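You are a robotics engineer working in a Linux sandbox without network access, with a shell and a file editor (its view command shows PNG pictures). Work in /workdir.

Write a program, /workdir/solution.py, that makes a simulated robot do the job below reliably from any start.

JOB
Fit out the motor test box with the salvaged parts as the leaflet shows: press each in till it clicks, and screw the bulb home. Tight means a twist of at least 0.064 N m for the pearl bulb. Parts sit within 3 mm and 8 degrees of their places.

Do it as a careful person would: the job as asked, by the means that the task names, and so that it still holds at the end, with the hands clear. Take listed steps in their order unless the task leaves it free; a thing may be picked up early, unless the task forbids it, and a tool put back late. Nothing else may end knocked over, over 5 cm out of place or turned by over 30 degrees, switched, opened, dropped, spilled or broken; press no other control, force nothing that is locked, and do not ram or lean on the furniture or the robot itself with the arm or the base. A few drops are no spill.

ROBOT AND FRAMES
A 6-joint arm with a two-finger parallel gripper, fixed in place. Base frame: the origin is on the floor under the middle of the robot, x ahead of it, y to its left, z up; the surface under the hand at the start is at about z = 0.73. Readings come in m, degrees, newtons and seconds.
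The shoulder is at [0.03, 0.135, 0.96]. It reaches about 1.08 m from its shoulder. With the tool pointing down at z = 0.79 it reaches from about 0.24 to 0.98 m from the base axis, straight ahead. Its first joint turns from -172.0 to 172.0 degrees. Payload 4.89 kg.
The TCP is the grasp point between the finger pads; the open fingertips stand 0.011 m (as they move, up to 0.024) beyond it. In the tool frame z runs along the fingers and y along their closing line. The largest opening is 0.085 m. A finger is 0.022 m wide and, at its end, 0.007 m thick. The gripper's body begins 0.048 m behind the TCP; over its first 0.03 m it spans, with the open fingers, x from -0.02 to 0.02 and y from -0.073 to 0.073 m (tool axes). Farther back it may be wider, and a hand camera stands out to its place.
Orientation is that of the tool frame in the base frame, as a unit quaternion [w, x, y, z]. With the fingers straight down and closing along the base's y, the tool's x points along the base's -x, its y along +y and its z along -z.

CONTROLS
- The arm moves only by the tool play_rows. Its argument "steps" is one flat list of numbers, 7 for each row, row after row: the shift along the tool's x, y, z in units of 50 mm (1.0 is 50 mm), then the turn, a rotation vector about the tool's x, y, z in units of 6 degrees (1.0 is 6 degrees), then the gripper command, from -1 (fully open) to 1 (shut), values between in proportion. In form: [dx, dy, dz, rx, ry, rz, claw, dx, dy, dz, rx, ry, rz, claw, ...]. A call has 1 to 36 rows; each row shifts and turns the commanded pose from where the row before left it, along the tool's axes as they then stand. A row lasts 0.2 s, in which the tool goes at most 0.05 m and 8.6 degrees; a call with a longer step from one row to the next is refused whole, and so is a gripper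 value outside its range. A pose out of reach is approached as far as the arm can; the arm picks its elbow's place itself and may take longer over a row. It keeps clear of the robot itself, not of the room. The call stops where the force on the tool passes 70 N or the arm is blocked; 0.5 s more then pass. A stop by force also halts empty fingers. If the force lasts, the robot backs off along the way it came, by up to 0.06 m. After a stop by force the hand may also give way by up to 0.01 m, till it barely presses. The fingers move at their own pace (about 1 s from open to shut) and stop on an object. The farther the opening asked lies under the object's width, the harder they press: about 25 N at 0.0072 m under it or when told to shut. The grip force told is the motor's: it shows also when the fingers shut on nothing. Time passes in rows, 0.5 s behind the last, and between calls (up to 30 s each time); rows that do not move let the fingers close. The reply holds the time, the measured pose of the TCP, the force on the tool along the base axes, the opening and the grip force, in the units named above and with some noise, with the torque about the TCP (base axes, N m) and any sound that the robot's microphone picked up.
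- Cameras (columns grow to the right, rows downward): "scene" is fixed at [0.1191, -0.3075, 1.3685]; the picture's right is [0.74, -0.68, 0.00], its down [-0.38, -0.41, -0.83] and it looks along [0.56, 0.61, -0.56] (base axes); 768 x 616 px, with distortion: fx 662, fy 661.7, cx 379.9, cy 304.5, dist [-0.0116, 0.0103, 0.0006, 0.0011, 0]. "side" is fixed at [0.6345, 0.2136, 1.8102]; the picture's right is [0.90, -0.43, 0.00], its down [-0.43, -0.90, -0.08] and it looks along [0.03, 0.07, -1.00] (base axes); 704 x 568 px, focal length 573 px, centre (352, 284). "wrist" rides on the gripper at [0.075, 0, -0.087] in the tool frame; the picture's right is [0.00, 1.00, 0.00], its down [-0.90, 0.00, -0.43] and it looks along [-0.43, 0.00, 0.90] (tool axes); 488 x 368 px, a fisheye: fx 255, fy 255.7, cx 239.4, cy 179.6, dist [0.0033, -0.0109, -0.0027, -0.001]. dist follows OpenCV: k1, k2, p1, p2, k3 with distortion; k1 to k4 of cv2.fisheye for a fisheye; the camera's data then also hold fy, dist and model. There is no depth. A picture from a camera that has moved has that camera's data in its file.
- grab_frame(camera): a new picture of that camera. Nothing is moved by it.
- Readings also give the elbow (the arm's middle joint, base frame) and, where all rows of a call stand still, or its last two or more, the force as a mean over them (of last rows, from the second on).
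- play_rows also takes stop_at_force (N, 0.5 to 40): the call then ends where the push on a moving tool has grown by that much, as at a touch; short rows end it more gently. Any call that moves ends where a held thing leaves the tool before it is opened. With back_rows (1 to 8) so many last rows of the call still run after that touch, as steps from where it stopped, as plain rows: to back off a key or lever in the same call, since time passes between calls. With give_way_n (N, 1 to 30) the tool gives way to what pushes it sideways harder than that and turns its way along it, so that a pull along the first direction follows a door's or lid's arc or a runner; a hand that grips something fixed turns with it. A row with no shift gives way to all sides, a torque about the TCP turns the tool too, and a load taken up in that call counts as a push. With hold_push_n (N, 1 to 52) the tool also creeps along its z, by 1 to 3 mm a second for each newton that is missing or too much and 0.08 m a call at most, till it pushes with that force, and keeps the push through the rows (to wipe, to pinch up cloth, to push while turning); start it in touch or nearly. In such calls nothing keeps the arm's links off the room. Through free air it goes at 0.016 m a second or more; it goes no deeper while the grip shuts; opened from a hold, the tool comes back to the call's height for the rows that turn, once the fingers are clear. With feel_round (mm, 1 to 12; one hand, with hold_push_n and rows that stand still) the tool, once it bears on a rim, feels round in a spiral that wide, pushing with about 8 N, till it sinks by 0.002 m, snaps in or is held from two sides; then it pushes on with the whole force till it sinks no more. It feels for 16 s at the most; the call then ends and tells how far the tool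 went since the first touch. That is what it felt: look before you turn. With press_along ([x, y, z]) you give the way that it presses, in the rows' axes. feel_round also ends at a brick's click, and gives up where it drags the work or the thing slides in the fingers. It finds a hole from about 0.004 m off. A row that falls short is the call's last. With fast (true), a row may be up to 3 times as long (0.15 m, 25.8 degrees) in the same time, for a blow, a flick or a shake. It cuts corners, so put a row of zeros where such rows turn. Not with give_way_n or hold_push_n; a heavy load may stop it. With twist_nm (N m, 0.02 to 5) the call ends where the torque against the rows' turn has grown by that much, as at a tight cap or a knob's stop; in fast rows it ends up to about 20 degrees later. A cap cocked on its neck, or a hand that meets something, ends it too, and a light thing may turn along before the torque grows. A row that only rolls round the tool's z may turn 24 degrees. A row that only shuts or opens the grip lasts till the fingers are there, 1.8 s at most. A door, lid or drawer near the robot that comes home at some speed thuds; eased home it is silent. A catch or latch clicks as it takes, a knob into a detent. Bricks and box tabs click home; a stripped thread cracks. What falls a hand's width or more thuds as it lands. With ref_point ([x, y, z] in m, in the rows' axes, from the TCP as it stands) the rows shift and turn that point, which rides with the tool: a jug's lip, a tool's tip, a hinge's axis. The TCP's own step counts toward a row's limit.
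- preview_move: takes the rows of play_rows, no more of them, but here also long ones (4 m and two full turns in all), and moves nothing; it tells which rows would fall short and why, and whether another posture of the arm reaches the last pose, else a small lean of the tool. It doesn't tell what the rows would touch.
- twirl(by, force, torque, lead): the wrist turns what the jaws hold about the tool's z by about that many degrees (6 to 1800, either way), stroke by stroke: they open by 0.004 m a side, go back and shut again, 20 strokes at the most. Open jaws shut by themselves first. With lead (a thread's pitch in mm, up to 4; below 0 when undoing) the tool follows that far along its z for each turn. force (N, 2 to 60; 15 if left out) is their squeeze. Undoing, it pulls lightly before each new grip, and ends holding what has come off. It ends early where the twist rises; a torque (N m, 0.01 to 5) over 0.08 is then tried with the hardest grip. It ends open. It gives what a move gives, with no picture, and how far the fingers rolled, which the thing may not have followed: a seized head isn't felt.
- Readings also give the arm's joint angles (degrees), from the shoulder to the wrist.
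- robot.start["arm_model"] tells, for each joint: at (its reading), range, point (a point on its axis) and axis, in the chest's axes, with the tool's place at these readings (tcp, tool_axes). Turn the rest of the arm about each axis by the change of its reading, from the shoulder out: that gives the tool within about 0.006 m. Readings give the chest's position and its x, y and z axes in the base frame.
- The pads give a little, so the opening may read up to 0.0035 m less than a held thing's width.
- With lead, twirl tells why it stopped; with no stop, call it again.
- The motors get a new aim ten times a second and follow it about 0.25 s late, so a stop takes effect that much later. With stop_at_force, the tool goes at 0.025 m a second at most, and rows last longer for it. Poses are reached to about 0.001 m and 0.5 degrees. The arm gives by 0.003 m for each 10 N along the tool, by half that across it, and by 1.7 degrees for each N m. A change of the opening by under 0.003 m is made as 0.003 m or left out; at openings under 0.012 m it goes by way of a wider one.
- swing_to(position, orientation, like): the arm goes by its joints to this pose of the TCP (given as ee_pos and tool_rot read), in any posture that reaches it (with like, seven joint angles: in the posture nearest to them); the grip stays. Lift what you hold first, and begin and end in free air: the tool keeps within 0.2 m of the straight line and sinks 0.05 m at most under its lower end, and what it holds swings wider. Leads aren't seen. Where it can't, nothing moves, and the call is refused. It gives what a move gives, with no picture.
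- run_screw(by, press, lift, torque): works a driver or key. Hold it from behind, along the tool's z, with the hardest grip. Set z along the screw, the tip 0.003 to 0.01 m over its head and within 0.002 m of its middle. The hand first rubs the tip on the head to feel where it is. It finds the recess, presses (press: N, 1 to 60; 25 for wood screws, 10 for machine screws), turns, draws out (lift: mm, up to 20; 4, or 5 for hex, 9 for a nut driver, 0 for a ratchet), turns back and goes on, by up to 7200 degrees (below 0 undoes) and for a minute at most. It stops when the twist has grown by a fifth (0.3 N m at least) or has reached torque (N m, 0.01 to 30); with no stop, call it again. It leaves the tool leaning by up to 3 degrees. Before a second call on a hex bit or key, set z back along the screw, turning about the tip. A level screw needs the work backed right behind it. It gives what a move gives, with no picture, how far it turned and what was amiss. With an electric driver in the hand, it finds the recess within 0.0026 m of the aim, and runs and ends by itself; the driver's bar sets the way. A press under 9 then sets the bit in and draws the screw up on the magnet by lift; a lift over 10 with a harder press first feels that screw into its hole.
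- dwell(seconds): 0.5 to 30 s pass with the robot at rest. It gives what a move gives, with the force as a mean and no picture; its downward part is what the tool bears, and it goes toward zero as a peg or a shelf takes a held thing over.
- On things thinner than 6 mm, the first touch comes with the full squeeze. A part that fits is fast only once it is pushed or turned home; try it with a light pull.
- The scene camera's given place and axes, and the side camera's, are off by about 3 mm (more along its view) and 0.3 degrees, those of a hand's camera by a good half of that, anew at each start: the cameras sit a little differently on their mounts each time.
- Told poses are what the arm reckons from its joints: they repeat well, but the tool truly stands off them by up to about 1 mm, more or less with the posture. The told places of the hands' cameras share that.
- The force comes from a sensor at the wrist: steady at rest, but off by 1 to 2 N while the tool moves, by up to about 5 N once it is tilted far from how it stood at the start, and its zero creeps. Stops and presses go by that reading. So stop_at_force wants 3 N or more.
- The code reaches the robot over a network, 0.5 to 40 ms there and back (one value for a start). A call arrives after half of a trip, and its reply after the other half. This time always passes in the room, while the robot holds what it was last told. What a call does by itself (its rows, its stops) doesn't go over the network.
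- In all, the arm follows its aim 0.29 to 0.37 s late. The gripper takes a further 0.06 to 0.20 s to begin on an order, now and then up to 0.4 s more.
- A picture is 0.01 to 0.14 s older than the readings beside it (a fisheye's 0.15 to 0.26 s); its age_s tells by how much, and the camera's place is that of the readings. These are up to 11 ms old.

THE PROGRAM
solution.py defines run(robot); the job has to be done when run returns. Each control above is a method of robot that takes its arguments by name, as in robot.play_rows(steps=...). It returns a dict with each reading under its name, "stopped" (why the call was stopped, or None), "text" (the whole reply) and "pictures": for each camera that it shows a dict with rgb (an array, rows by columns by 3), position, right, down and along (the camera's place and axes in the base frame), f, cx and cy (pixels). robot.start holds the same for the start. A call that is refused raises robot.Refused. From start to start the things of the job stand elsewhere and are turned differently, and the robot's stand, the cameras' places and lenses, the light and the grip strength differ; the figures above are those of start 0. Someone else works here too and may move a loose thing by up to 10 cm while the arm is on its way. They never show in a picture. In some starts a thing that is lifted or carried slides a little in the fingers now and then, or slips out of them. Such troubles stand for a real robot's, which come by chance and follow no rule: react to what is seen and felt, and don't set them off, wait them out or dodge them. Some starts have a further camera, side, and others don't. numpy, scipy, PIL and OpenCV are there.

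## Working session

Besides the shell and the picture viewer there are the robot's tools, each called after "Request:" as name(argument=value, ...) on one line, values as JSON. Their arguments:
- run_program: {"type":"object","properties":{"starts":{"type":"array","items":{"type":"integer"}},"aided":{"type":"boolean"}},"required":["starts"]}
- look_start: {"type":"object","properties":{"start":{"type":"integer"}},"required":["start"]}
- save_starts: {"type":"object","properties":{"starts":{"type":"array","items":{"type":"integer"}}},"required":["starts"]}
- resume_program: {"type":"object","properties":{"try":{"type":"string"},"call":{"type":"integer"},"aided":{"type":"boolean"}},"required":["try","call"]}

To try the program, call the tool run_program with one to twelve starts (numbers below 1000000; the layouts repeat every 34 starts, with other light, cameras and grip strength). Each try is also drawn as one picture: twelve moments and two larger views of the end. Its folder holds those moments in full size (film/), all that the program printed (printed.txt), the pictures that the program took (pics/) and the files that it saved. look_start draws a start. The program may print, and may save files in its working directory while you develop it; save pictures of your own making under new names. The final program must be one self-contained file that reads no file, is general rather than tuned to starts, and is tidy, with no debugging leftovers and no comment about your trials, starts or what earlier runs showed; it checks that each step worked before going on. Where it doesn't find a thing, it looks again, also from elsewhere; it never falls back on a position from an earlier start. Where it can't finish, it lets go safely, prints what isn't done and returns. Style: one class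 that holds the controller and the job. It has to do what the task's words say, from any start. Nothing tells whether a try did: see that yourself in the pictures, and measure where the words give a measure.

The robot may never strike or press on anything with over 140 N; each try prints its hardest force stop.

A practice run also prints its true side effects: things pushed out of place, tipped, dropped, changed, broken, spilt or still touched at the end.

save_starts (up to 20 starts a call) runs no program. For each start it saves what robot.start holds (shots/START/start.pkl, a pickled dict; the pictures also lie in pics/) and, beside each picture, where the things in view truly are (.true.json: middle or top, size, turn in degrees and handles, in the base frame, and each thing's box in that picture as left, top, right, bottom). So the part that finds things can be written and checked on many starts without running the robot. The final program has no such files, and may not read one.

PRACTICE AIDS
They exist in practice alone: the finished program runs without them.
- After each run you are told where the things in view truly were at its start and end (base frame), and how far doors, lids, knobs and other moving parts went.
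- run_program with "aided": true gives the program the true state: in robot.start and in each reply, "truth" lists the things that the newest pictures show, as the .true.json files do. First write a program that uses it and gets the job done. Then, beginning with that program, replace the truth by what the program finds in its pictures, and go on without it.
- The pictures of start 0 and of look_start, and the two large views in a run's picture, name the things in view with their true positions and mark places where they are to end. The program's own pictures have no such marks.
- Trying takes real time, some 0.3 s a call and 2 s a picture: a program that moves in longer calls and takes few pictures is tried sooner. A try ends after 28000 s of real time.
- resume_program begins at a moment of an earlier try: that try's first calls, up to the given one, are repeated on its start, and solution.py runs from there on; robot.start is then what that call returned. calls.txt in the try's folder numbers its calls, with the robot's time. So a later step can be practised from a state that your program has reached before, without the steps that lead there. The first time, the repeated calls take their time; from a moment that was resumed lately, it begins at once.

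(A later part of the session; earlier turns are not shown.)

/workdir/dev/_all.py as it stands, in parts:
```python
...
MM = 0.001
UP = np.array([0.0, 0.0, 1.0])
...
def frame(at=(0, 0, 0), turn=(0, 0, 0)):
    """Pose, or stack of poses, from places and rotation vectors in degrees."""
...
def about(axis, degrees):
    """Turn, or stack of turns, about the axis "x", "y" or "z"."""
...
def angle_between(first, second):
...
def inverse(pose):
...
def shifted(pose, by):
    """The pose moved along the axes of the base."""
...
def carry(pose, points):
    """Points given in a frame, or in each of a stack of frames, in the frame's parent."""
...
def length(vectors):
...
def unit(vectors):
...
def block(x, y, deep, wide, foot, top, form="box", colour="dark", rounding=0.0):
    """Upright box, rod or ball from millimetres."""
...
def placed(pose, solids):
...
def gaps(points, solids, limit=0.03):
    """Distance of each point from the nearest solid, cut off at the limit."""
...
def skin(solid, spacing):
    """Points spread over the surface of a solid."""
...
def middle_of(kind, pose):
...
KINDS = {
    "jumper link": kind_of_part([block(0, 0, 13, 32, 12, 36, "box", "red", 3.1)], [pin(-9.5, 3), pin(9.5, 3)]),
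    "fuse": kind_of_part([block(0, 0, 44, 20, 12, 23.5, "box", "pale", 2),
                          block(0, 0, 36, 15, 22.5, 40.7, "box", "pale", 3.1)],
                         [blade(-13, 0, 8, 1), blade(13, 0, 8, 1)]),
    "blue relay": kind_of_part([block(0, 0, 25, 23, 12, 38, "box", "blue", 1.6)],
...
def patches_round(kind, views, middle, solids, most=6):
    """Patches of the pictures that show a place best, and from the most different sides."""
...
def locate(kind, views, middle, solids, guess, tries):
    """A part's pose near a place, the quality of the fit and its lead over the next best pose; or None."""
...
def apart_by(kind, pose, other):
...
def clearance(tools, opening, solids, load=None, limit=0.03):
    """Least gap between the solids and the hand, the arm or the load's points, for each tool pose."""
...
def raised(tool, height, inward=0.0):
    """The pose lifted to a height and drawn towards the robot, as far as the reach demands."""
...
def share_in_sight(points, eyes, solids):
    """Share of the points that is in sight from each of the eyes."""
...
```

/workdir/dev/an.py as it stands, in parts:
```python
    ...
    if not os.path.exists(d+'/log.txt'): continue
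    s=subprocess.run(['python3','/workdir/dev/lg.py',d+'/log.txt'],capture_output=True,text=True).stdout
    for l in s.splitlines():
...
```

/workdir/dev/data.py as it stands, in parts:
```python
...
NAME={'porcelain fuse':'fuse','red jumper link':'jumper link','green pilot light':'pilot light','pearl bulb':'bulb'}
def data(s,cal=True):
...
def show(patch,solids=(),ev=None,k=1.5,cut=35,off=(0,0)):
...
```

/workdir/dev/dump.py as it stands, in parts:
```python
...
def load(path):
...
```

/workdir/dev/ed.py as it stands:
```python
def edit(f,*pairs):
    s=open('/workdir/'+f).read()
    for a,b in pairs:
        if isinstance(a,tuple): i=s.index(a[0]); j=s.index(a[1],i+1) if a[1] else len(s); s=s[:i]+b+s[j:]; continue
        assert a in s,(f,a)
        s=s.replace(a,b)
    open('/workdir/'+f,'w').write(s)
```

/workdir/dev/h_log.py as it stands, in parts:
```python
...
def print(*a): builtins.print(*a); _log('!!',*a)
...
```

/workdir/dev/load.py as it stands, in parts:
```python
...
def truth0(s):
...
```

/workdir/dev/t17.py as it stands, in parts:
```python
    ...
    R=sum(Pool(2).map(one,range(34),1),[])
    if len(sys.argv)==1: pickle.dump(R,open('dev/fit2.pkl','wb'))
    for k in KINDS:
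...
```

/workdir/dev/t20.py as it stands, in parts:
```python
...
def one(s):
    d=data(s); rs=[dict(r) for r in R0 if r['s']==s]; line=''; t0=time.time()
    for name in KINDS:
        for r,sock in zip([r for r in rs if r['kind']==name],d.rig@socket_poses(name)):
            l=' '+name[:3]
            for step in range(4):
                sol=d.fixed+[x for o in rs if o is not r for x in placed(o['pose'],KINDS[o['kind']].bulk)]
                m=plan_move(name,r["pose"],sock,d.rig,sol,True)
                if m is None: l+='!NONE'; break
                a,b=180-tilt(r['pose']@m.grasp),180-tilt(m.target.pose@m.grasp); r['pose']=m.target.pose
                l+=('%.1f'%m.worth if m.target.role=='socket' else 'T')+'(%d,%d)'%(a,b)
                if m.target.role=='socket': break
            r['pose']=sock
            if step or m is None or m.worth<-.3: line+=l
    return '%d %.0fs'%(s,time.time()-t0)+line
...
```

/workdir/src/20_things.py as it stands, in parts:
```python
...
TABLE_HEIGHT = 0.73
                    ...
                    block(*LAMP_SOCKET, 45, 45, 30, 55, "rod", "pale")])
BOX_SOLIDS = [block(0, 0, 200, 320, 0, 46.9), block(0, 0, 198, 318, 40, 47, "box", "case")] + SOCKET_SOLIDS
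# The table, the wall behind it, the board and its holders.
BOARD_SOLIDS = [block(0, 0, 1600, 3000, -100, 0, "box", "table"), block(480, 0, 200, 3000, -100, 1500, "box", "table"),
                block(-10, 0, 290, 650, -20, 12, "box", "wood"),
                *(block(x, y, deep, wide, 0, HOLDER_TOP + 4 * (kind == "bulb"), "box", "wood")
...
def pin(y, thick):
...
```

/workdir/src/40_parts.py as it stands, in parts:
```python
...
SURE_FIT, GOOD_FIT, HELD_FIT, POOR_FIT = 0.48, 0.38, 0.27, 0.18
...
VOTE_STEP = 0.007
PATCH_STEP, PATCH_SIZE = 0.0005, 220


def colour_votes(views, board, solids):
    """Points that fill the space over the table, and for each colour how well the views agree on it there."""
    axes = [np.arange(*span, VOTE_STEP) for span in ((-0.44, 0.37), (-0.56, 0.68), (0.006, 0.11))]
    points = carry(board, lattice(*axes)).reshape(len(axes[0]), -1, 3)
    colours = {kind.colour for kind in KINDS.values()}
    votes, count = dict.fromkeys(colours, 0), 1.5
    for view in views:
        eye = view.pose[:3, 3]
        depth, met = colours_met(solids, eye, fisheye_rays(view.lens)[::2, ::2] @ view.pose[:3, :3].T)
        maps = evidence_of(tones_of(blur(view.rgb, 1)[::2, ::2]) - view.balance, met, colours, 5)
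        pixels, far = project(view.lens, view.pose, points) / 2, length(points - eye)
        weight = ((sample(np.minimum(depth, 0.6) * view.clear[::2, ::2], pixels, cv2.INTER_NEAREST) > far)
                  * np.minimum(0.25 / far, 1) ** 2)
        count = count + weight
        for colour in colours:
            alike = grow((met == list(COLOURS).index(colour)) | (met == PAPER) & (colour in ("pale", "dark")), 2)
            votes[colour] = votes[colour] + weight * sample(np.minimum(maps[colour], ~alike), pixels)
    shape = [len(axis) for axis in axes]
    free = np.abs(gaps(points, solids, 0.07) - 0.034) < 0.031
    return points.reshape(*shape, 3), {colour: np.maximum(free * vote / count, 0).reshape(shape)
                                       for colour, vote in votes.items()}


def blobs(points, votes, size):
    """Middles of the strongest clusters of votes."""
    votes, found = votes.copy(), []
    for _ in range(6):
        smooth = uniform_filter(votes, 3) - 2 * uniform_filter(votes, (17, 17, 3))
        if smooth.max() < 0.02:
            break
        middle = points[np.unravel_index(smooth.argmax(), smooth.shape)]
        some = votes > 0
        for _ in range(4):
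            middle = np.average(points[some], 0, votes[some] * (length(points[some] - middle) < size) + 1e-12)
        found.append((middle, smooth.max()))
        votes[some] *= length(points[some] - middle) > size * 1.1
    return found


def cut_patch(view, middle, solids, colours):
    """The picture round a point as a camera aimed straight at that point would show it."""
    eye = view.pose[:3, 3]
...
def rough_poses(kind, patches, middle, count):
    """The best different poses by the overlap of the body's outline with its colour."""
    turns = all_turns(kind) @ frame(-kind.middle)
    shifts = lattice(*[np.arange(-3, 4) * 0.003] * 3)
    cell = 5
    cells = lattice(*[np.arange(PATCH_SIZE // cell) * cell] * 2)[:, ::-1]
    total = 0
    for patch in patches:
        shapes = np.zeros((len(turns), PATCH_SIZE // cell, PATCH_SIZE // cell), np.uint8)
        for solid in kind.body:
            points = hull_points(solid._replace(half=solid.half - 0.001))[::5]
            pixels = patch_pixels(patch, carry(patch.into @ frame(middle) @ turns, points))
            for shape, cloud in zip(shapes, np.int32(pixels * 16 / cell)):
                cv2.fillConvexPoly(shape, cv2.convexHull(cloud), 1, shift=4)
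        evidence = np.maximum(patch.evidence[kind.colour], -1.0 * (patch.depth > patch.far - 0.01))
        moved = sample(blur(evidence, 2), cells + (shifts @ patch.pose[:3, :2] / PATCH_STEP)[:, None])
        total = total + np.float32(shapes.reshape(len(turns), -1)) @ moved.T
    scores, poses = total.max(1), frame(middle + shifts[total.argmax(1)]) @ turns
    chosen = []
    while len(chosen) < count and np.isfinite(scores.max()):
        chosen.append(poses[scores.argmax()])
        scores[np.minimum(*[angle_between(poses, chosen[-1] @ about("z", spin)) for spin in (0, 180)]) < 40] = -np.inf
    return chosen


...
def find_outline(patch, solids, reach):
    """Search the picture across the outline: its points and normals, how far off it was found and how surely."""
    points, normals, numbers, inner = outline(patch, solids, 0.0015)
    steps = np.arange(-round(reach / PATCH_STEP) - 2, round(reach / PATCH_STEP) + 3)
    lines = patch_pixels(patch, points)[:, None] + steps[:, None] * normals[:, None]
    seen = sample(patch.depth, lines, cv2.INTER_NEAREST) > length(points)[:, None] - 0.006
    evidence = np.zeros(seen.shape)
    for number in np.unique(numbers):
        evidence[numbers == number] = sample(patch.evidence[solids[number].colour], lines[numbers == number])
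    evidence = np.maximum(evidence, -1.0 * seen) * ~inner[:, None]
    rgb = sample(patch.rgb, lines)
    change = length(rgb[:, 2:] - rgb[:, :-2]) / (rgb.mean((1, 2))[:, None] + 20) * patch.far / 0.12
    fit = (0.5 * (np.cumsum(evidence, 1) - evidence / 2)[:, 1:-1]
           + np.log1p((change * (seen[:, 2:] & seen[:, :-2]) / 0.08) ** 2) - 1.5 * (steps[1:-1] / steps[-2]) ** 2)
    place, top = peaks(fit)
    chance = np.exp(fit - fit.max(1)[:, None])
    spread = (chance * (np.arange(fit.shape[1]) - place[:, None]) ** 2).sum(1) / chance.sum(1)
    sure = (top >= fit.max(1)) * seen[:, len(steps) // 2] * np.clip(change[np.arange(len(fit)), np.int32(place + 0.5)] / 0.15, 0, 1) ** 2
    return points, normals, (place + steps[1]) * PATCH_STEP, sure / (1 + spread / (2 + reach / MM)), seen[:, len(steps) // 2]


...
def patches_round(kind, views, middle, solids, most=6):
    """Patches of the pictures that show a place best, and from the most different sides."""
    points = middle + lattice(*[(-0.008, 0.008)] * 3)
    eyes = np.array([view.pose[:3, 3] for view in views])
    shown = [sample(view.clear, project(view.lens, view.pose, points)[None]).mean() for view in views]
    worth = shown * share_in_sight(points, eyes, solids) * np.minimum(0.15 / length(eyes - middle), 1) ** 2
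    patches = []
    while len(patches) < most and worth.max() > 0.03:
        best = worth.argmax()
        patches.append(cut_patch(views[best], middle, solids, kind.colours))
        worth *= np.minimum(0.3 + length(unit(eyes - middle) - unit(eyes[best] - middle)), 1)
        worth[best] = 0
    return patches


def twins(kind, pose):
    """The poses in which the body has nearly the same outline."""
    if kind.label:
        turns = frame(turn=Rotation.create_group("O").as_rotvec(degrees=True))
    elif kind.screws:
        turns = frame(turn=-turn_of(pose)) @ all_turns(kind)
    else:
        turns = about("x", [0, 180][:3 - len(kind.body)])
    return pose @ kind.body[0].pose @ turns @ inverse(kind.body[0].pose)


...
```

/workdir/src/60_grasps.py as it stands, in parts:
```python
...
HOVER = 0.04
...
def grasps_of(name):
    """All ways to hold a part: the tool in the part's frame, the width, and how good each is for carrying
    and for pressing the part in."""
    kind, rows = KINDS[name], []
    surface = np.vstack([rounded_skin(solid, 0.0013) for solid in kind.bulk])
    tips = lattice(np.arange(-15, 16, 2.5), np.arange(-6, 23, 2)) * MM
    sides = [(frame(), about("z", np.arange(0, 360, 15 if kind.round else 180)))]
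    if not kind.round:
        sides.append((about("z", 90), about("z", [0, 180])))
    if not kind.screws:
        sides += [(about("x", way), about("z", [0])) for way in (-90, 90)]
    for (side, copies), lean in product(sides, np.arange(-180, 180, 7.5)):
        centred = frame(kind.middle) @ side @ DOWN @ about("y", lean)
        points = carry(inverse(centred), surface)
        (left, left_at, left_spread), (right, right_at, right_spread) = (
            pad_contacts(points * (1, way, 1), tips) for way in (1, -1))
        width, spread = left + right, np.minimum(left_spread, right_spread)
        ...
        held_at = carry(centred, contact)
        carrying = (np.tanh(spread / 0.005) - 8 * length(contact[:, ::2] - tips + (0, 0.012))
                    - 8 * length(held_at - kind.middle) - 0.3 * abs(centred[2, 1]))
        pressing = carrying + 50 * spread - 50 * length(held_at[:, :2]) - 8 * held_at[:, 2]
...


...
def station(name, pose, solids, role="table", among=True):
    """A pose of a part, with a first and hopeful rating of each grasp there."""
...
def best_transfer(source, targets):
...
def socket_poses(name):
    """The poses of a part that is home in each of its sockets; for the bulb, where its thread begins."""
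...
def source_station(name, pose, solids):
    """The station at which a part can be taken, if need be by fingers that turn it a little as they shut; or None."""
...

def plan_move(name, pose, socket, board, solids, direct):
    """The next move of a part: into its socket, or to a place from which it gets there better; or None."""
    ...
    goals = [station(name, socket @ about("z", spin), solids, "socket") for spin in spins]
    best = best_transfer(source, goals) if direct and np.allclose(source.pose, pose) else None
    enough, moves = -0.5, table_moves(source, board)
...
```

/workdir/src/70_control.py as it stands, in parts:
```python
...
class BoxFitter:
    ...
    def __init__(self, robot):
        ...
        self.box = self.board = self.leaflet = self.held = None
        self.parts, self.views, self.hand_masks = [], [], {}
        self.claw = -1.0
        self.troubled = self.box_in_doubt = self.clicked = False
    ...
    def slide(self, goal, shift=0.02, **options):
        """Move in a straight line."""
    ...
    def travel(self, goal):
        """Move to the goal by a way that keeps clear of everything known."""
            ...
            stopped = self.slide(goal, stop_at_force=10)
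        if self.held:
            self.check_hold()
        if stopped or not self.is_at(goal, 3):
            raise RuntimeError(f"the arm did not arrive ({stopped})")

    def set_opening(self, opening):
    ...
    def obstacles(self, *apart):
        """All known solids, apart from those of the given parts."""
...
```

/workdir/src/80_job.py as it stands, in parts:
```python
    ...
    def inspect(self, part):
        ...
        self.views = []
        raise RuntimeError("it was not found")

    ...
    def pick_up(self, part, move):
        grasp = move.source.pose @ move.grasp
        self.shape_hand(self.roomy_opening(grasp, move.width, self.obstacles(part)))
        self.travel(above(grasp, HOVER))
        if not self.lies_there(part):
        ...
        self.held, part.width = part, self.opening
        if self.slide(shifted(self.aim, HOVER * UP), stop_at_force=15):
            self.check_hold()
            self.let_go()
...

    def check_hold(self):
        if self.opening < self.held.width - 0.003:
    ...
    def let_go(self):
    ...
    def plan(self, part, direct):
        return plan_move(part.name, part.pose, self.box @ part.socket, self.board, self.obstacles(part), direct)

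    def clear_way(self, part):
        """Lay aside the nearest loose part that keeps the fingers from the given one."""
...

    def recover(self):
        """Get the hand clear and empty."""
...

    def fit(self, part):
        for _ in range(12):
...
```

View /workdir/pics/a.png

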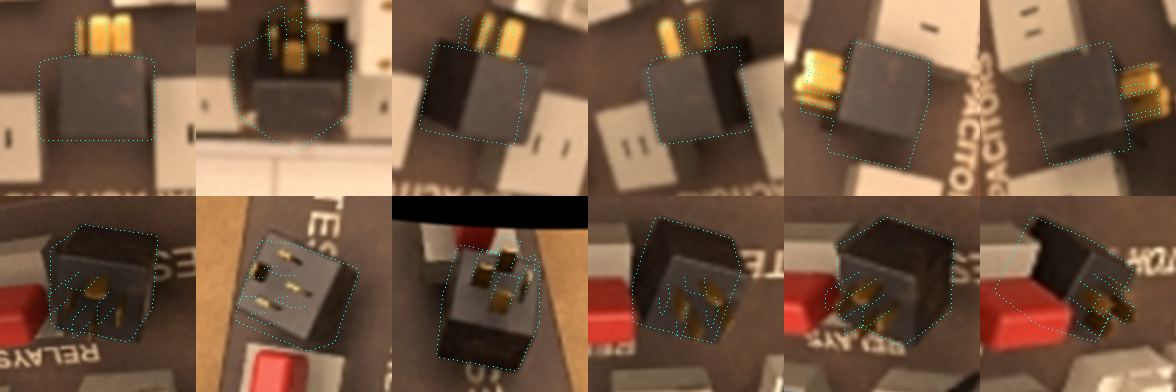

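```bash
cd /workdir && export OMP_NUM_THREADS=1 OPENBLAS_NUM_THREADS=1 && cat > /tmp/e.py <<'E'
import sys; sys.path.insert(0,'/workdir/dev')
from ed import edit
edit('src/20_things.py',
('block(0, 0, 200, 320, 0, 46.9), block(0, 0, 198, 318, 40, 47, "box", "case")','block(0, 0, 200, 320, 0, 46), block(0, 0, 198, 318, 40, 46.2, "box", "case")'))
edit('src/40_parts.py',
('''PATCH_STEP, PATCH_SIZE = 0.0005, 220
''','''PATCH_STEP, PATCH_SIZE = 0.0005, 220
CUBE_TURNS = frame(turn=Rotation.create_group("O").as_rotvec(degrees=True))
'''),
('''        turns = frame(turn=Rotation.create_group("O").as_rotvec(degrees=True))
''','''        turns = CUBE_TURNS
'''),
('''    chosen = []
    while len(chosen) < count and np.isfinite(scores.max()):
        chosen.append(poses[scores.argmax()])
        scores[np.minimum(*[angle_between(poses, chosen[-1] @ about("z", spin)) for spin in (0, 180)]) < 40] = -np.inf
''','''    alike, apart = (CUBE_TURNS, 20) if kind.label else (about("z", [0, 180]), 40)
    chosen = []
    while len(chosen) < count and np.isfinite(scores.max()):
        chosen.append(poses[scores.argmax()])
        scores[angle_between(poses[:, None], chosen[-1] @ alike).min(1) < apart] = -np.inf
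'''))
E
python3 /tmp/e.py; python3 dev/t33.py; time python3 dev/t19.py
```

```text
start15/surv_096 jumpe at [-299.  -90.    5.] blob#0 off 14 [0.4  0.02 0.02] | q0.43 err 1.3 tilt 97/90 lead 16
start15/surv_205 fuse at [  33. -115.   57.] blob#0 off 13 [0.55 0.21 0.19 0.17 0.17 0.17] | q0.52 err 1.7 tilt 100/103 lead 100
start15/surv_272 fuse at [-152.  249.   21.] blob#0 off 10 [0.49 0.22 0.23 0.16 0.17 0.18] | q0.49 err 2.4 tilt 96/98 lead 100
start15/surv_378 black at [ 40. -16.  59.] blob#0 off 12 [0.66 0.14 0.13 0.14 0.14 0.1 ] | q0.38 err 2.9 tilt 85/90 lead 31
start16/surv_071 jumpe at [104. 491.   6.] blob#0 off 16 [0.39 0.04] | q0.43 err 2.6 tilt 97/90 lead 11
start16/surv_166 jumpe at [ -62. -291.   18.] blob#0 off 12 [0.49 0.03] | q0.47 err 0.9 tilt 88/90 lead 38
start16/surv_272 fuse at [-66. 243.  22.] blob#0 off 13 [0.57 0.23 0.17 0.16 0.16 0.17] | q0.51 err 1.3 tilt 98/98 lead 100
start16/surv_382 fuse at [ -88. -445.   10.] blob#0 off 15 [0.33 0.24 0.23 0.17 0.16 0.16] | q0.45 err 2.9 tilt 98/98 lead 100
start16/surv_474 black at [ 31. -30.  65.] blob#0 off 7 [0.69 0.23 0.14 0.11 0.12 0.11] | q0.42 err 0.6 tilt 54/53 lead 77
start17/surv_069 jumpe at [-73. -10.  63.] blob#0 off 8 [0.52] | q0.51 err 1.7 tilt 0/3 lead 100
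start17/surv_156 fuse at [ 57. -22.  58.] blob#0 off 11 [0.55 0.2  0.17 0.16 0.17 0.17] | q0.53 err 1.6 tilt 57/56 lead 100
start17/surv_244 fuse at [-249.  290.    9.] blob#0 off 13 [0.41 0.23 0.2  0.17 0.17 0.16] | q0.52 err 2.5 tilt 94/98 lead 100
start17/surv_310 blue  at [ -41. -248.   22.] blob#0 off 11 [0.66 0.04 0.02 0.02] | q0.48 err 1.7 tilt 90/90 lead 36
start17/surv_422 yello at [ 280. -380.   12.] blob#0 off 11 [0.25 0.12 0.08 0.05] | q0.40 err 1.7 tilt 87/90 lead 1
start17/surv_496 grey  at [26. 89. 77.] blob#0 off 14 [0.48 0.33 0.2  0.2  0.19 0.16] | q0.52 err 2.5 tilt 124/124 lead 26
start19/surv_073 jumpe at [-54. 184.  18.] blob#0 off 10 [0.61] | q0.55 err 0.7 tilt 92/90 lead 44
start19/surv_161 fuse at [  27. -124.   70.] blob#0 off 5 [0.52 0.22 0.22 0.19 0.18 0.19] | q0.54 err 0.3 tilt 61/61 lead 100
start19/surv_231 fuse at [-194.    2.   10.] blob#0 off 11 [0.6  0.22 0.23 0.22 0.17 0.17] | q0.54 err 0.8 tilt 97/98 lead 100
start19/surv_344 black at [25. 89. 70.] blob#0 off 8 [0.7  0.14 0.14 0.12 0.11 0.11] | q0.48 err 0.6 tilt 90/90 lead 8
start20/surv_071 jumpe at [-92.   6.  52.] blob#0 off 9 [0.62] | q0.50 err 1.1 tilt 89/90 lead 91
start20/surv_201 fuse at [-178.   55.   10.] blob#0 off 208 [0.42 0.23 0.2  0.2  0.18 0.17] | q0.30 err 12.5 tilt 143/98 lead 100
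start20/surv_313 black at [ -1. -45.  81.] blob#0 off 4 [0.61 0.21 0.12 0.11 0.11 0.1 ] | q0.41 err 0.5 tilt 4/0 lead 100
start22/surv_344 pilot at [-82. -27.  59.] blob#0 off 7 [0.7  0.13 0.12 0.09 0.09 0.06] | q0.54 err 0.6 tilt 91/90 lead 21
start22/surv_421 yello at [ 64. -60.  90.] blob#0 off 5 [0.5] | q0.56 err 1.0 tilt 0/0 lead 0
start22/surv_517 grey  at [ -9. 223.  44.] blob#0 off 16 [0.56 0.44 0.34 0.23 0.21 0.18] | q0.56 err 0.6 tilt 90/90 lead 3
start29/surv_072 jumpe at [-138.  204.   18.] blob#0 off 12 [0.55] | q0.54 err 0.9 tilt 90/90 lead 40
start29/surv_180 fuse at [23. 39. 68.] blob#0 off 6 [0.53 0.24 0.21 0.19 0.18 0.19] | q0.50 err 1.5 tilt 109/111 lead 100
start29/surv_402 yello at [ 33. -40.  74.] blob#0 off 2 [0.58] | q0.50 err 0.8 tilt 179/180 lead 3
start29/surv_498 grey  at [157. 211.  29.] blob#1 off 17 [0.36 0.34 0.24 0.18 0.18 0.18] | q0.47 err 1.3 tilt 36/36 lead 0
start30/surv_071 jumpe at [-74.  37.  64.] blob#0 off 7 [0.57] | q0.55 err 0.9 tilt 0/2 lead 100
start30/surv_206 fuse at [10. 91. 69.] blob#0 off 14 [0.32 0.22 0.22 0.17 0.17 0.16] | q0.46 err 0.9 tilt 0/0 lead 100
start30/surv_297 black at [  6. -26.  72.] blob#0 off 8 [0.61 0.19 0.14 0.14 0.14 0.11] | q0.55 err 0.8 tilt 62/62 lead 100
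start31/surv_134 jumpe at [-129.  113.   18.] blob#0 off 12 [0.62] | q0.55 err 0.7 tilt 88/90 lead 63
start31/surv_322 black at [-70. -50.  66.] blob#0 off 3 [0.61 0.17 0.21 0.13 0.13 0.11] | q0.34 err 2.6 tilt 171/180 lead 8
start32/surv_116 jumpe at [  -3. -245.   30.] blob#0 off 3 [0.52 0.02] | q0.53 err 0.9 tilt 180/180 lead 100
start32/surv_202 fuse at [-226.  153.   10.] blob#0 off 10 [0.51 0.23 0.2  0.18 0.18 0.17] | q0.32 err 9.4 tilt 124/98 lead 100
start32/surv_599 fuse at [ -3. 135.  72.] blob#0 off 11 [0.29 0.23 0.18 0.19 0.18 0.17] | q0.48 err 0.8 tilt 105/106 lead 100
start32/surv_683 blue  at [  70. -259.   31.] blob#0 off 3 [0.58] | q0.43 err 1.1 tilt 178/180 lead 18
start32/surv_820 pilot at [-206.  145.   12.] blob#0 off 7 [0.56 0.03 0.02] | q0.46 err 1.2 tilt 89/90 lead 7
start32/surv_949 grey  at [ 27. 286.  29.] blob#0 off 10 [0.55 0.33 0.23 0.23 0.18 0.18] | q0.52 err 1.1 tilt 90/90 lead 14
time 19.028191643602707 29.815587997436523
jumper link 68 good q [0.32 0.43 0.49] found [20. 27. 38.] false 0 [] | chosen bad []
fuse 100 good q [0.39 0.44 0.51] found [28. 45. 69.] false 28 [(0.29, 43), (0.27, 40), (0.26, 26), (0.26, 24)] | chosen bad [(20, 12, 0.33), (25, 3, 0.34)]
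blue relay 34 good q [0.38 0.45 0.49] found [33. 37. 47.] false 0 [] | chosen bad []
black relay 32 good q [0.44 0.48 0.52] found [51. 60. 69.] false 8 [(0.27, 25), (0.22, 12), (0.21, 10), (0.17, 8)] | chosen bad [(1, 7, 0.28), (25, 15, 0.28)]
pilot light 34 good q [0.43 0.47 0.51] found [26. 29. 47.] false 0 [] | chosen bad []
yellow capacitor 34 good q [0.39 0.43 0.46] found [44. 45. 52.] false 0 [] | chosen bad []
grey capacitor 34 good q [0.44 0.46 0.5 ] found [31. 40. 54.] false 77 [(0.28, 34), (0.28, 36), (0.27, 32), (0.26, 39)] | chosen bad []
bulb 34 good q [0.42 0.48 0.53] found [48. 63. 81.] false 56 [(0.26, 26), (0.25, 39), (0.24, 40), (0.24, 30)] | chosen bad []
real	5m27.007s
user	10m43.260s
sys	0m1.586s
```

```bash
cd /workdir && export OMP_NUM_THREADS=1 OPENBLAS_NUM_THREADS=1 && cat dev/t17.py; cat > dev/t37.py <<'E'
from data import *
R0=pickle.load(open('dev/fit2.pkl','rb')); ims=[]; k=KINDS['black relay']
for s in (1,25):
    d=data(s); r=[r for r in R0 if r['s']==s and r['kind']=='black relay'][0]
    sol=d.fixed+[x for o in R0 if o['s']==s and o is not r and KINDS[o['kind']].colour!='pale' for x in placed(o['pose'],KINDS[o['kind']].bulk)]
    m=middle_of(k,r['pose']); print(carry(inverse(d.rig),m[None])*1000)
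    for V in (d.views[:d.marks[0]],d.views):
        f=locate(k,V,m,sol,None,15); print(f.quality,apart_by(k,f.pose,r['pose']))
        ps=patches_round(k,V,m,sol)[:4]
        ims.append(np.hstack([show(p,placed(f.pose,k.bulk),ev=e,k=1,cut=40) for p in ps for e in(None,k.colour)]))
cv2.imwrite('pics/a.png',np.vstack(ims))
E
python3 dev/t37.py
```

```text
from data import *
from multiprocessing import Pool
R0=pickle.load(open('dev/fit.pkl','rb'))
def one(s):
    d=data(s); off=rigoff(d,s); res=[]; rs=[r for r in R0 if r['s']==s]
    for r in rs:
        if len(sys.argv)>1 and r['kind'][:3] not in sys.argv[1]: continue
        t=d.truth[r['i']]; t0=time.time(); k=KINDS[t['kind']]; c=carry(r['true'],k.middle[None])[0]
        sol=d.fixed+[x for o in rs if o is not r for x in placed(o['true'],KINDS[o['kind']].body)]
        f=locate(k,d.views,c,sol); m=360 if k.label else 180
        res.append(dict(s=s,i=r['i'],kind=t['kind'],pose=f.pose,q=f.quality,lead=f.lead,e=(centre(t['kind'],f.pose)-t['centre']-off)*1000,tilt=tilt(f.pose),tt=t['tilt'],yaw=((tyaw(f.pose)-t['yaw']+m/2)%m-m/2)*np.hypot(*f.pose[:2,1])*(not k.screws),t=time.time()-t0,z=t['foot_top_z'][0]))
    return res
if __name__=='__main__':
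    R=sum(Pool(2).map(one,range(34),1),[])
    if len(sys.argv)==1: pickle.dump(R,open('dev/fit2.pkl','wb'))
    for k in KINDS:
        r=[x for x in R if x['kind']==k]; g=[x for x in r if length(x['e'])<2 and abs(x['tilt']-x['tt'])<4 and abs(x['yaw'])<5]
        if not r: continue
        print(k,len(r),len(g),'t %.1f'%np.mean([x['t'] for x in r],0),'e',np.mean([x['e'] for x in g],0).round(2),np.std([x['e'] for x in g],0).round(2),'tilt %.2f yaw %.2f'%(np.sqrt(np.mean([(x['tilt']-x['tt'])**2 for x in g])),np.std([x['yaw'] for x in g])),'q',np.percentile([x['q'] for x in g],[0,10,50]).round(2),'lead',np.percentile([x['lead'] for x in g],[0,10,25,50]).round(1))
        print('   ',' '.join('%d.%d(e%.0f t%d/%d y%d q%.2f l%.0f z%d)'%(x['s'],x['i'],length(x['e']),x['tilt'],x['tt'],x['yaw'],x['q'],x['lead'],round(x['z']*1000-730)) for x in r if not any(x is y for y in g)))
[[-17.6363 188.5431  38.1681]]
0.5007767444535919 0.0009724590100686992
0.5935333124529447 8.224017599999126e-05
[[154.8469  30.1511  27.5743]]
0.3908785561781566 0.0016304752989271401
0.5757648648456021 3.1220856092043815e-05
```

View /workdir/pics/a.png

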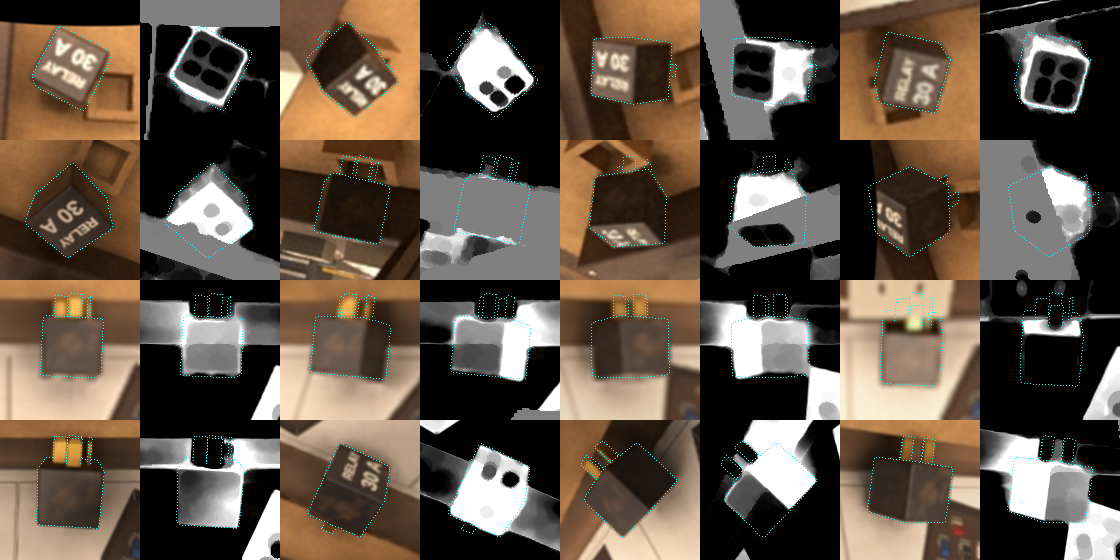

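```bash
cd /workdir && export OMP_NUM_THREADS=1 OPENBLAS_NUM_THREADS=1 && cat > dev/t38.py <<'E'
from data import *
from collections import defaultdict
A=defaultdict(list)
for s in range(34):
    d=data(s); seen=set()
    for t in truth0(s)+d.truth_all+d.end_all:
        n=NAME.get(t['name'],t['name'])
        if n in KINDS or n in seen: continue
        seen.add(n); A[n].append((s,*(carry(inverse(d.rig),np.array([t['centre']]))[0]*1000),*np.array(t['size'])*1000))
for n,v in A.items():
    v=np.array(v); print(n,len(v),v[:,1:4].min(0).round(),v[:,1:4].max(0).round(),v[0,4:])
E
python3 dev/t38.py
```

```text
motor test box 34 [-1. -2. 42.] [ 1.  0. 45.] [320. 200.  63.]
fittings board 32 [-11.  -2.  14.] [-9.  0. 17.] [650. 290.  30.]
leaflet 25 [ 250. -110.  132.] [268.  83. 133.] [420. 193. 265.]
cross screwdriver 4 [-105.  710.   14.] [-105.  710.   16.] [204.  34.  31.]
```

View /workdir/start0/pics/000_scene.png

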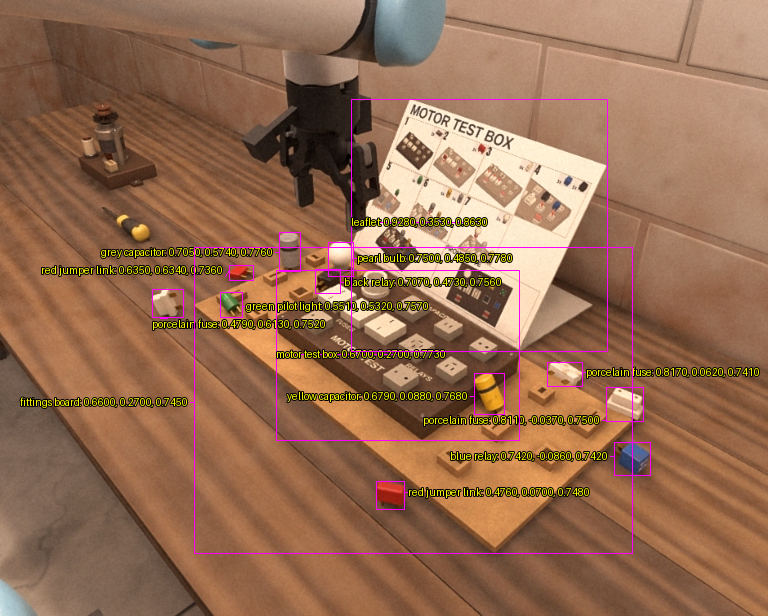

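```bash
cd /workdir && cat dev/h_exp.py; ls runs | tail -8; for r in $(ls -d runs/02*_start32); do echo $r; tail -12 $r/log.txt | cut -c1-220; done; cat dev/lg.py dev/an.py
```

```text
def run(robot):
    f,p=restore(robot,'/workdir/runs/019_start32/exp_036.pkl'); g=f.aim; P=g@p.grip
    print((inverse(p.grip)@frame((0,0,tip_reach(.02))))[:3,3]*1000)
    def rep(t): f.look(); print(t,np.round(f.force),np.array(f.torque)*100,(_R.last['stopped'] or '')[:40],f.opening,_err(p,f.tool@p.grip),[(t['centre'],t['yaw']) for t in _R.truth if 'board' in t['name']])
    def turned(at,turn): return P@frame(np.array(at)*MM,turn)@frame(-np.array(at)*MM)@inverse(P)@g
    for a in(10,20,30,45,60): f.slide(shifted(turned((15.5,0,6),(0,0,-a)),(-.002,0,0))); rep('yaw %d'%a)
    f.slide(shifted(f.aim,(-.003,0,0))); rep('away')
    f.slide(shifted(f.aim,.02*UP),stop_at_force=10); rep('up')
    builtins.print(' '*100)
017_start30
017_start31
017_start32
018_start22
019_start32
020_start32
021_start32
022_start32
runs/020_start32
[39 85 p1] !! pry 7 [ 0. -0. -1.] [-1. 10.  1.]  0.02 ERR [ 0.8  0.4 -0.9] tilt 7/5 yaw 0 [([0.61, 0.37, 0.745], -90.0)]
[41 86 p2] !! pry 15 [ 1.  0. -4.] [-8. -1.  2.]  0.02 ERR [ 1.   0.5 -0.8] tilt 15/12 yaw 0 [([0.61, 0.37, 0.745], -90.0)]
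[43 88 p3] !! pry 22 [-3.  0. -5.] [-14.  -6.   3.]  0.02 ERR [ 0.8  0.1 -1.4] tilt 22/16 yaw 0 [([0.61, 0.37, 0.745], -90.0)]
[45 89 p4] !! away [ 5.  1. -6.] [-10. -27.   4.]  0.02 ERR [ 1.1  0.2 -1.4] tilt 21/15 yaw 0 [([0.61, 0.37, 0.745], -90.0)]
[46 90 p4]       play_rows {'stop_at_force': 12} stopped in row 2: the force on the tool changed by as much as was aske ('opening', 0.02)
[46 90 p4] !! stopped in row 2: the force on the tool changed by as much as was asked; the commanded pose now lies on the row's line, as far along as the tool got
[47 90 p5] !! up [-6.  2.  0.] [-9. 16.  5.] stopped in row 2: the force on the tool changed by as much as was asked; the commanded pose now lies on the row's line, as far along as the tool got 0.02 ERR [ 0.4 -0.4 -2.1] 
runs/021_start32
[38 87 p0]       play_rows {'hold_push_n': 9}  ('opening', 0.0148)
[39 87 p1] !! 0 [ 3.  2. -0.] [-2.8  0.3  3.9]  0.0148 ERR [ 0.9  0.1 -4.7] tilt 1/1 yaw 0 [([0.609, 0.37, 0.745], -90.0)]
[40 89 p1]       play_rows {'hold_push_n': 9}  ('opening', 0.0148)
[41 89 p2] !! 1 [ 6.  1. -4.] [-3.3  0.1  4.9]  0.0148 ERR [ 1.4  0.3 -4.7] tilt 0/0 yaw 0 [([0.608, 0.37, 0.745], -90.0)]
[42 92 p2]       play_rows {'hold_push_n': 9}  ('opening', 0.0148)
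[43 92 p3] !! 2 [ 6.  0. -5.] [-4.1  0.3  5.4]  0.0148 ERR [ 1.2  0.1 -5.2] tilt 1/1 yaw 0 [([0.608, 0.37, 0.745], -90.0)]
[44 95 p3]       play_rows {'hold_push_n': 9}  ('opening', 0.0148)
[45 95 p4] !! 3 [ 6.  1. -6.] [-4.5  0.2  6.4]  0.0148 ERR [ 1.6  0.2 -6.2] tilt 1/2 yaw 0 [([0.608, 0.37, 0.745], -90.0)]
[46 98 p4]       play_rows {'hold_push_n': 9}  ('opening', 0.0148)
[47 98 p5] !! 4 [ 6.  2. -7.] [-4.8  0.3  7.5]  0.0148 ERR [ 0.9  0.1 -6.3] tilt 1/3 yaw 0 [([0.607, 0.37, 0.745], -90.0)]
[48 100 p5]       play_rows {'hold_push_n': 9}  ('opening', 0.0148)
[49 100 p6] !! 5 [ 5.  2. -5.] [-5.   0.3  8. ]  0.0148 ERR [ 1.1  0.  -6.8] tilt 0/5 yaw 0 [([0.607, 0.37, 0.745], -91.0)]
runs/022_start32
[37 0 p0] !! [-0.2  0.1 19.1]
[39 85 p1] !! yaw 10 [4. 0. 0.] [13. -4. 34.]  0.02 ERR [ 0.6 -0.3 -1.2] tilt 0/0 yaw 1 [([0.61, 0.37, 0.745], -90.0)]
[41 86 p2] !! yaw 20 [1. 0. 1.] [ 6. 10.  1.]  0.02 ERR [ 0.4  0.2 -0.5] tilt 0/1 yaw 1 [([0.61, 0.37, 0.745], -90.0)]
[43 88 p3] !! yaw 30 [0. 0. 0.] [1. 6. 0.]  0.02 ERR [ 0.4 -0.7 -0.4] tilt 0/1 yaw 1 [([0.61, 0.37, 0.745], -90.0)]
[45 89 p4] !! yaw 45 [-1. -0.  0.] [2. 8. 0.]  0.02 ERR [ 1.  -0.4 -0.3] tilt 0/0 yaw 1 [([0.61, 0.37, 0.745], -90.0)]
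[47 91 p5] !! yaw 60 [-2. -0.  0.] [-5. 10. -4.]  0.02 ERR [ 0.6  0.1 -0.9] tilt 0/0 yaw 0 [([0.61, 0.37, 0.745], -90.0)]
[49 92 p6] !! away [ 1. -1.  0.] [14. 14.  0.]  0.02 ERR [ 1.2 -0.1 -0.9] tilt 0/0 yaw 0 [([0.61, 0.37, 0.745], -90.0)]
[51 94 p7] !! up [ 1. -0.  0.] [ 8. 12.  0.]  0.02 ERR [ 0.4 -0.1 -1.1] tilt 0/0 yaw 0 [([0.61, 0.37, 0.745], -90.0)]
import sys,re,glob
for f in sys.argv[1:]:
    s=open(f if f.endswith('txt') else f'/workdir/runs/{f}/log.txt').read()
    s=s.replace("play_rows {'hold_push_n': 28, 'feel_round': 3}",'PUSH').replace("play_rows ","")
    s=re.sub(r"stopped in row \d+: it sank and bears again, or is held from two sides;",'sank',s)
    s=re.sub(r"stopped in row (\d+): the force on the tool changed by as much as was \w*",r'touch\1',s)
    s=re.sub(r"\[(\d+) \d+ p\d+\] ==",r"\1==",s); s=re.sub(r"\n\[\d+ \d+ p\d+\] +"," | ",s)
    s=s.replace("('heard', ","(").replace("'first touch', ","").replace("'mean force', ","F").replace("'opening', ","").replace("0.00",".00").replace('lies_there','lies')
    s=re.sub(r" +"," ",s)
    print(s)
# show only the steps with anomalies
import sys,subprocess,glob,re,os
for d in sorted(sum([glob.glob(f'/workdir/runs/{a}*') for a in sys.argv[1:]],[])):
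    if not os.path.exists(d+'/log.txt'): continue
    s=subprocess.run(['python3','/workdir/dev/lg.py',d+'/log.txt'],capture_output=True,text=True).stdout
    for l in s.splitlines():
        l=re.sub(r" \| !! (not done: \[\]|sim).*","",l)
        if re.search(r"!!|blocked|None|False|press_home|clear_way|hold_push|thud|sweep.*measure",l) or l.count('PUSH')>l.count('snap'):
            l=re.sub(r"(lies True q\S+ shift \S+) ERR[^|]*",r"\1 ",l)
            l=l.replace('the held thing left the tool; the commanded pose is','LEFT').replace('now the measured one','').replace("{'stop_at_force': ","s{")
            print(d.split('start')[1],l)
```

```bash
cd /workdir && export OMP_NUM_THREADS=1 OPENBLAS_NUM_THREADS=1 && cat > /tmp/e.py <<'E'
import sys; sys.path.insert(0,'/workdir/dev')
from ed import edit
edit('src/20_things.py',
(('# The table, the wall behind it','                block(-10, 0, 290, 650'),
'''# The table, the wall behind it, the far stretch of the bench where other work lies, the board and its holders.
BOARD_SOLIDS = [block(0, 0, 1600, 3000, -100, 0, "box", "table"), block(480, 0, 200, 3000, -100, 1500, "box", "table"),
                block(0, 1095, 800, 1000, -100, 50, "box", "table"), block(0, 1350, 800, 1000, 0, 250, "box", "table"),
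'''))
edit('src/40_parts.py',
('(-0.56, 0.68)','(-0.56, 0.58)'),
('''    worth = shown * share_in_sight(points, eyes, solids) * np.minimum(0.15 / length(eyes - middle), 1) ** 2
''','''    far = length(eyes - middle)
    worth = shown * share_in_sight(points, eyes, solids) * np.minimum(0.15 / far, 1) ** 2 * (far > 0.08)
'''),
('''    return found



def apart_by''','''    return found


def apart_by'''),
('''    sure = (top >= fit.max(1)) * seen[:, len(steps) // 2] * np.clip(change[np.arange(len(fit)), np.int32(place + 0.5)] / 0.15, 0, 1) ** 2
    return points, normals, (place + steps[1]) * PATCH_STEP, sure / (1 + spread / (2 + reach / MM)), seen[:, len(steps) // 2]
''','''    contrast = np.minimum(change[np.arange(len(fit)), np.int32(place + 0.5)] / 0.15, 1)
    seen = seen[:, len(steps) // 2]
    sure = (top >= fit.max(1)) * seen * contrast ** 2 / (1 + spread / (2 + reach / MM))
    return points, normals, (place + steps[1]) * PATCH_STEP, sure, seen
'''))
edit('src/60_grasps.py',
('''        carrying = (np.tanh(spread / 0.005) - 8 * length(contact[:, ::2] - tips + (0, 0.012))
''','''        shallow = np.maximum(1 - (tips[:, 1] - contact[:, 2]) / 0.006, 0)
        carrying = (np.tanh(spread / 0.005) - 8 * length(contact[:, ::2] - tips + (0, 0.012)) - 0.7 * shallow
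'''),
(('def plan_move(','    best = best_transfer(source, goals) if direct'),
'''def shun(place, tools):
    """Rate those grasps at a station lower that come near the given tool poses."""
    for tool in tools:
        grasps, grasp = grasps_of(place.name).tools, inverse(place.pose) @ tool
        apart = np.hypot(length(grasps[:, :3, 3] - grasp[:3, 3]) / 0.02, angle_between(grasps, grasp) / 25)
        place.cost += 0.35 * np.exp(-apart ** 2)
        place.ease -= 0.35 * np.exp(-apart ** 2)


def plan_move(name, pose, socket, board, solids, direct, tried):
    """The next move of a part: into its socket, or to a place from which it gets there better; or None.

    Tool poses that have been tried before are avoided where there is a choice.
    """
    kind = KINDS[name]
    source = source_station(name, pose, solids)
    if source is None:
        return None
    spins = range(0, 360, 360 if kind.label else 45 if kind.screws else 180)
    goals = [station(name, socket @ about("z", spin), solids, "socket") for spin in spins]
    for place in (source, *goals):
        shun(place, tried)
'''))
edit('src/80_job.py',
('''        raise RuntimeError("it was not found")''','''        raise LookupError("it was not found")'''),
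('''        grasp = move.source.pose @ move.grasp
''','''        grasp = move.source.pose @ move.grasp
        part.tried += [grasp, move.target.pose @ move.grasp]
'''),
(('''        if self.slide(shifted(self.aim, HOVER * UP), stop_at_force=15):
            self.check_hold()''','    def check_hold'),
'''        self.lift()

    def lift(self):
        """Lift the held part; if it is caught by a pin, twist it free round that pin."""
        start, solids = self.aim, self.obstacles(self.held)
        pins = carry(start @ self.held.grip, np.vstack([skin(solid, 0.002) for solid in self.held.kind.pins]))
        caught = pins[gaps(pins, solids).argmin()]
        away = 0.002 * unit((pins.mean(0) - caught) * (1, 1, 0))
        twisted = frame(caught + away) @ about("z", [-20, 20]) @ shifted(start, -caught)
        for pose in (*twisted[clearance(twisted, self.opening, solids) > -0.002], start):
            if not self.slide(shifted(self.aim, HOVER * UP), stop_at_force=15):
                return
            self.check_hold()
            self.box_in_doubt = True
            self.slide(start)
            self.slide(pose, stop_at_force=15)
        self.let_go()
        raise RuntimeError("it did not come up freely")

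'''),
('''        return plan_move(part.name, part.pose, self.box @ part.socket, self.board, self.obstacles(part), direct)
''','''        return plan_move(part.name, part.pose, self.box @ part.socket, self.board, self.obstacles(part),
                         direct, part.tried)
'''),
(('    def fit(self, part):','def run(robot):'),
'''    def attempt(self, title, step, *arguments):
        """Take a step, after clearing up what the last one left; returns what went wrong, or None."""
        try:
            if self.troubled:
                self.recover()
            self.troubled = False
            step(*arguments)
        except (RuntimeError, LookupError, ValueError, cv2.error, self.robot.Refused) as trouble:
            print(f"{title}: {trouble}")
            self.troubled = True
            return trouble
        return None

    def fit(self, part):
        """Keep at a part until it is home or patience runs out."""
        patience = 14
        while patience > 0 and not part.done:
            trouble = self.attempt(part.name, self.advance, part)
            patience -= 5 if isinstance(trouble, LookupError) else 1

    def withdraw(self):
        """Leave the hand empty and high over the table."""
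        self.travel(raised(self.aim, TABLE_HEIGHT + 0.25, 0.05))

    def run(self):
        if any(self.attempt("test box", self.find_box) is None for _ in range(2)):
            self.attempt("parts", self.spot_missing, POOR_FIT)
            for part in self.parts:
                self.fit(part)
            self.attempt("arm", self.withdraw)
        left = [part.name for part in self.parts if not part.done]
        print("Not done: " + ", ".join(left) if left else "All parts are home and the bulb is tight.")


'''),
('''        if self.held:
            self.check_hold()
            (self.let_go if stuck else self.put_aside)()
''','''        if self.held:
            self.check_hold()
            self.held.refusals += 1
            (self.set_down_here if stuck or self.held.refusals > 2 else self.put_aside)()
''') if 0 else ('def recover','def recover'))
edit('src/70_control.py',
('''        self.parts, self.views, self.hand_masks = [], [], {}
''','''        self.parts = [SimpleNamespace(name=name, kind=kind, socket=socket, pose=None, done=False, tried=[])
                      for name, kind in KINDS.items() for socket in socket_poses(name)]
        self.views, self.hand_masks = [], {}
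'''))
E
python3 /tmp/e.py; sed -i 's/d.rig,sol,True)/d.rig,sol,True,[])/' dev/t20.py; python3 build.py; time python3 dev/t20.py
```

```text
1787 lines
0 15s jumT(1,0)-0.6(59,30) fusT(1,0)-0.9(67,30) blaT(15,15)0.2(37,52)
1 21s jumT(1,0)-0.6(59,30) fusT(5,7)-0.9(67,30) fusT(8,7)-0.9(67,30) fusT(37,39)-0.1(50,52)
2 12s jumT(1,0)-0.6(59,30) fus-1.1(30,67) blaT(0,0)0.2(37,52)
3 15s jumT(0,0)-0.6(59,30) fus-1.1(38,59) fus-1.2(31,67) fusT(13,60)-0.1(50,52) pil-0.5(22,67) gre-0.4(53,37)
4 13s jumT(1,0)-0.6(59,30) fusT(44,32)-0.1(50,52) fusT(0,0)-0.9(67,30)
5 18s fusT(1,0)-0.9(67,30) fusT(1,0)-0.9(67,30) bluT(0,0)0.1(37,52) greT(10,7)0.3(44,45)
6 17s jum-0.6(61,30) fus-1.1(38,60) fusT(0,0)-0.9(67,30) fus-0.9(68,30) blu-0.5(66,22)
7 18s fusT(25,30)-0.9(67,30) fusT(45,46)-0.1(50,52) fus-1.1(37,60) bluT(7,7)0.2(45,45) blaT(0,0)0.2(37,52) pilT(12,15)-0.3(60,30)
8 15s fus-1.1(39,59) greT(19,0)0.4(44,45)
9 13s jumT(29,30)0.3(37,52) jumT(1,0)-0.6(59,30) fus-0.5(34,30)
10 23s fusT(3,7)-0.9(67,30) fusT(0,0)-0.9(67,30) fusT(16,17)-0.1(43,59) pilT(5,15)-0.3(60,30)
11 21s jumT(7,7)-0.6(59,30) fusT(1,0)-0.9(67,30) fusT(19,19)-0.1(43,59) pil-0.7(22,67) greT(24,44)-0.2(46,45)
12 21s jumT(0,0)-0.6(59,30) fusT(30,32)-0.1(50,52) fusT(0,0)-0.9(67,30) greT(14,21)0.4(45,45)
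13 19s jum-0.6(60,30) fusT(0,0)-0.9(67,30) fusT(0,0)-0.9(67,30) fusT(0,0)-0.9(67,30)
14 12s fus-0.5(1,52)
15 18s fusT(14,14)-0.9(67,30)
16 18s jum-0.7(45,45) fusT(1,0)-0.9(67,30) fusT(1,2)-0.1(50,52)
17 14s fus-0.9(67,30)
18 17s jum-0.6(61,30) fus-1.1(38,59) fusT(0,0)-0.9(67,30) bluT(15,15)0.1(37,52)
19 15s fusT(44,7)-0.9(67,30)
20 18s fusT(0,0)-0.9(67,30) fus-1.0(37,59) greT(30,30)0.4(45,45)
21 17s fusT(0,0)-0.9(67,30) fusT(44,32)-0.1(43,60) yelT(12,15)0.2(37,52) greT(15,21)0.4(45,45)
22 15s
23 11s fus-1.1(38,59) fusT(0,0)-0.9(67,30)
24 19s jumT(1,0)-0.6(59,30) fusT(8,7)-0.9(67,30) fus-0.5(8,60) yelT(13,21)0.1(44,45)
25 26s fusT(8,0)-0.9(67,30) fus-1.0(37,60) fusT(45,46)-0.1(50,52) yelT(1,30)0.1(44,45)
26 13s jumT(1,0)-0.6(59,30) fus-1.0(68,30) pilT(13,15)-0.3(60,30)
27 17s jum-0.6(61,30) fus-0.9(1,59) fus-1.1(38,59) fusT(0,0)-0.9(67,30) blaT(7,7)0.2(37,52)
28 13s fusT(44,32)-0.1(50,52) bluT(6,7)0.2(45,45)
29 14s fusT(56,19)-0.1(43,60)
30 13s fus-1.1(38,59)
31 14s jumT(0,0)-0.6(59,30) pilT(5,0)-0.3(60,30)
32 16s jumT(0,0)-0.6(59,30) fusT(11,10)-0.9(67,30) fusT(1,0)-0.9(67,30) greT(30,33)0.4(45,45)
33 15s fusT(0,0)-0.9(67,30) fusT(2,2)-0.1(50,52) greT(22,0)0.4(45,45)
real	4m47.248s
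user	9m8.643s
sys	0m6.973s
```

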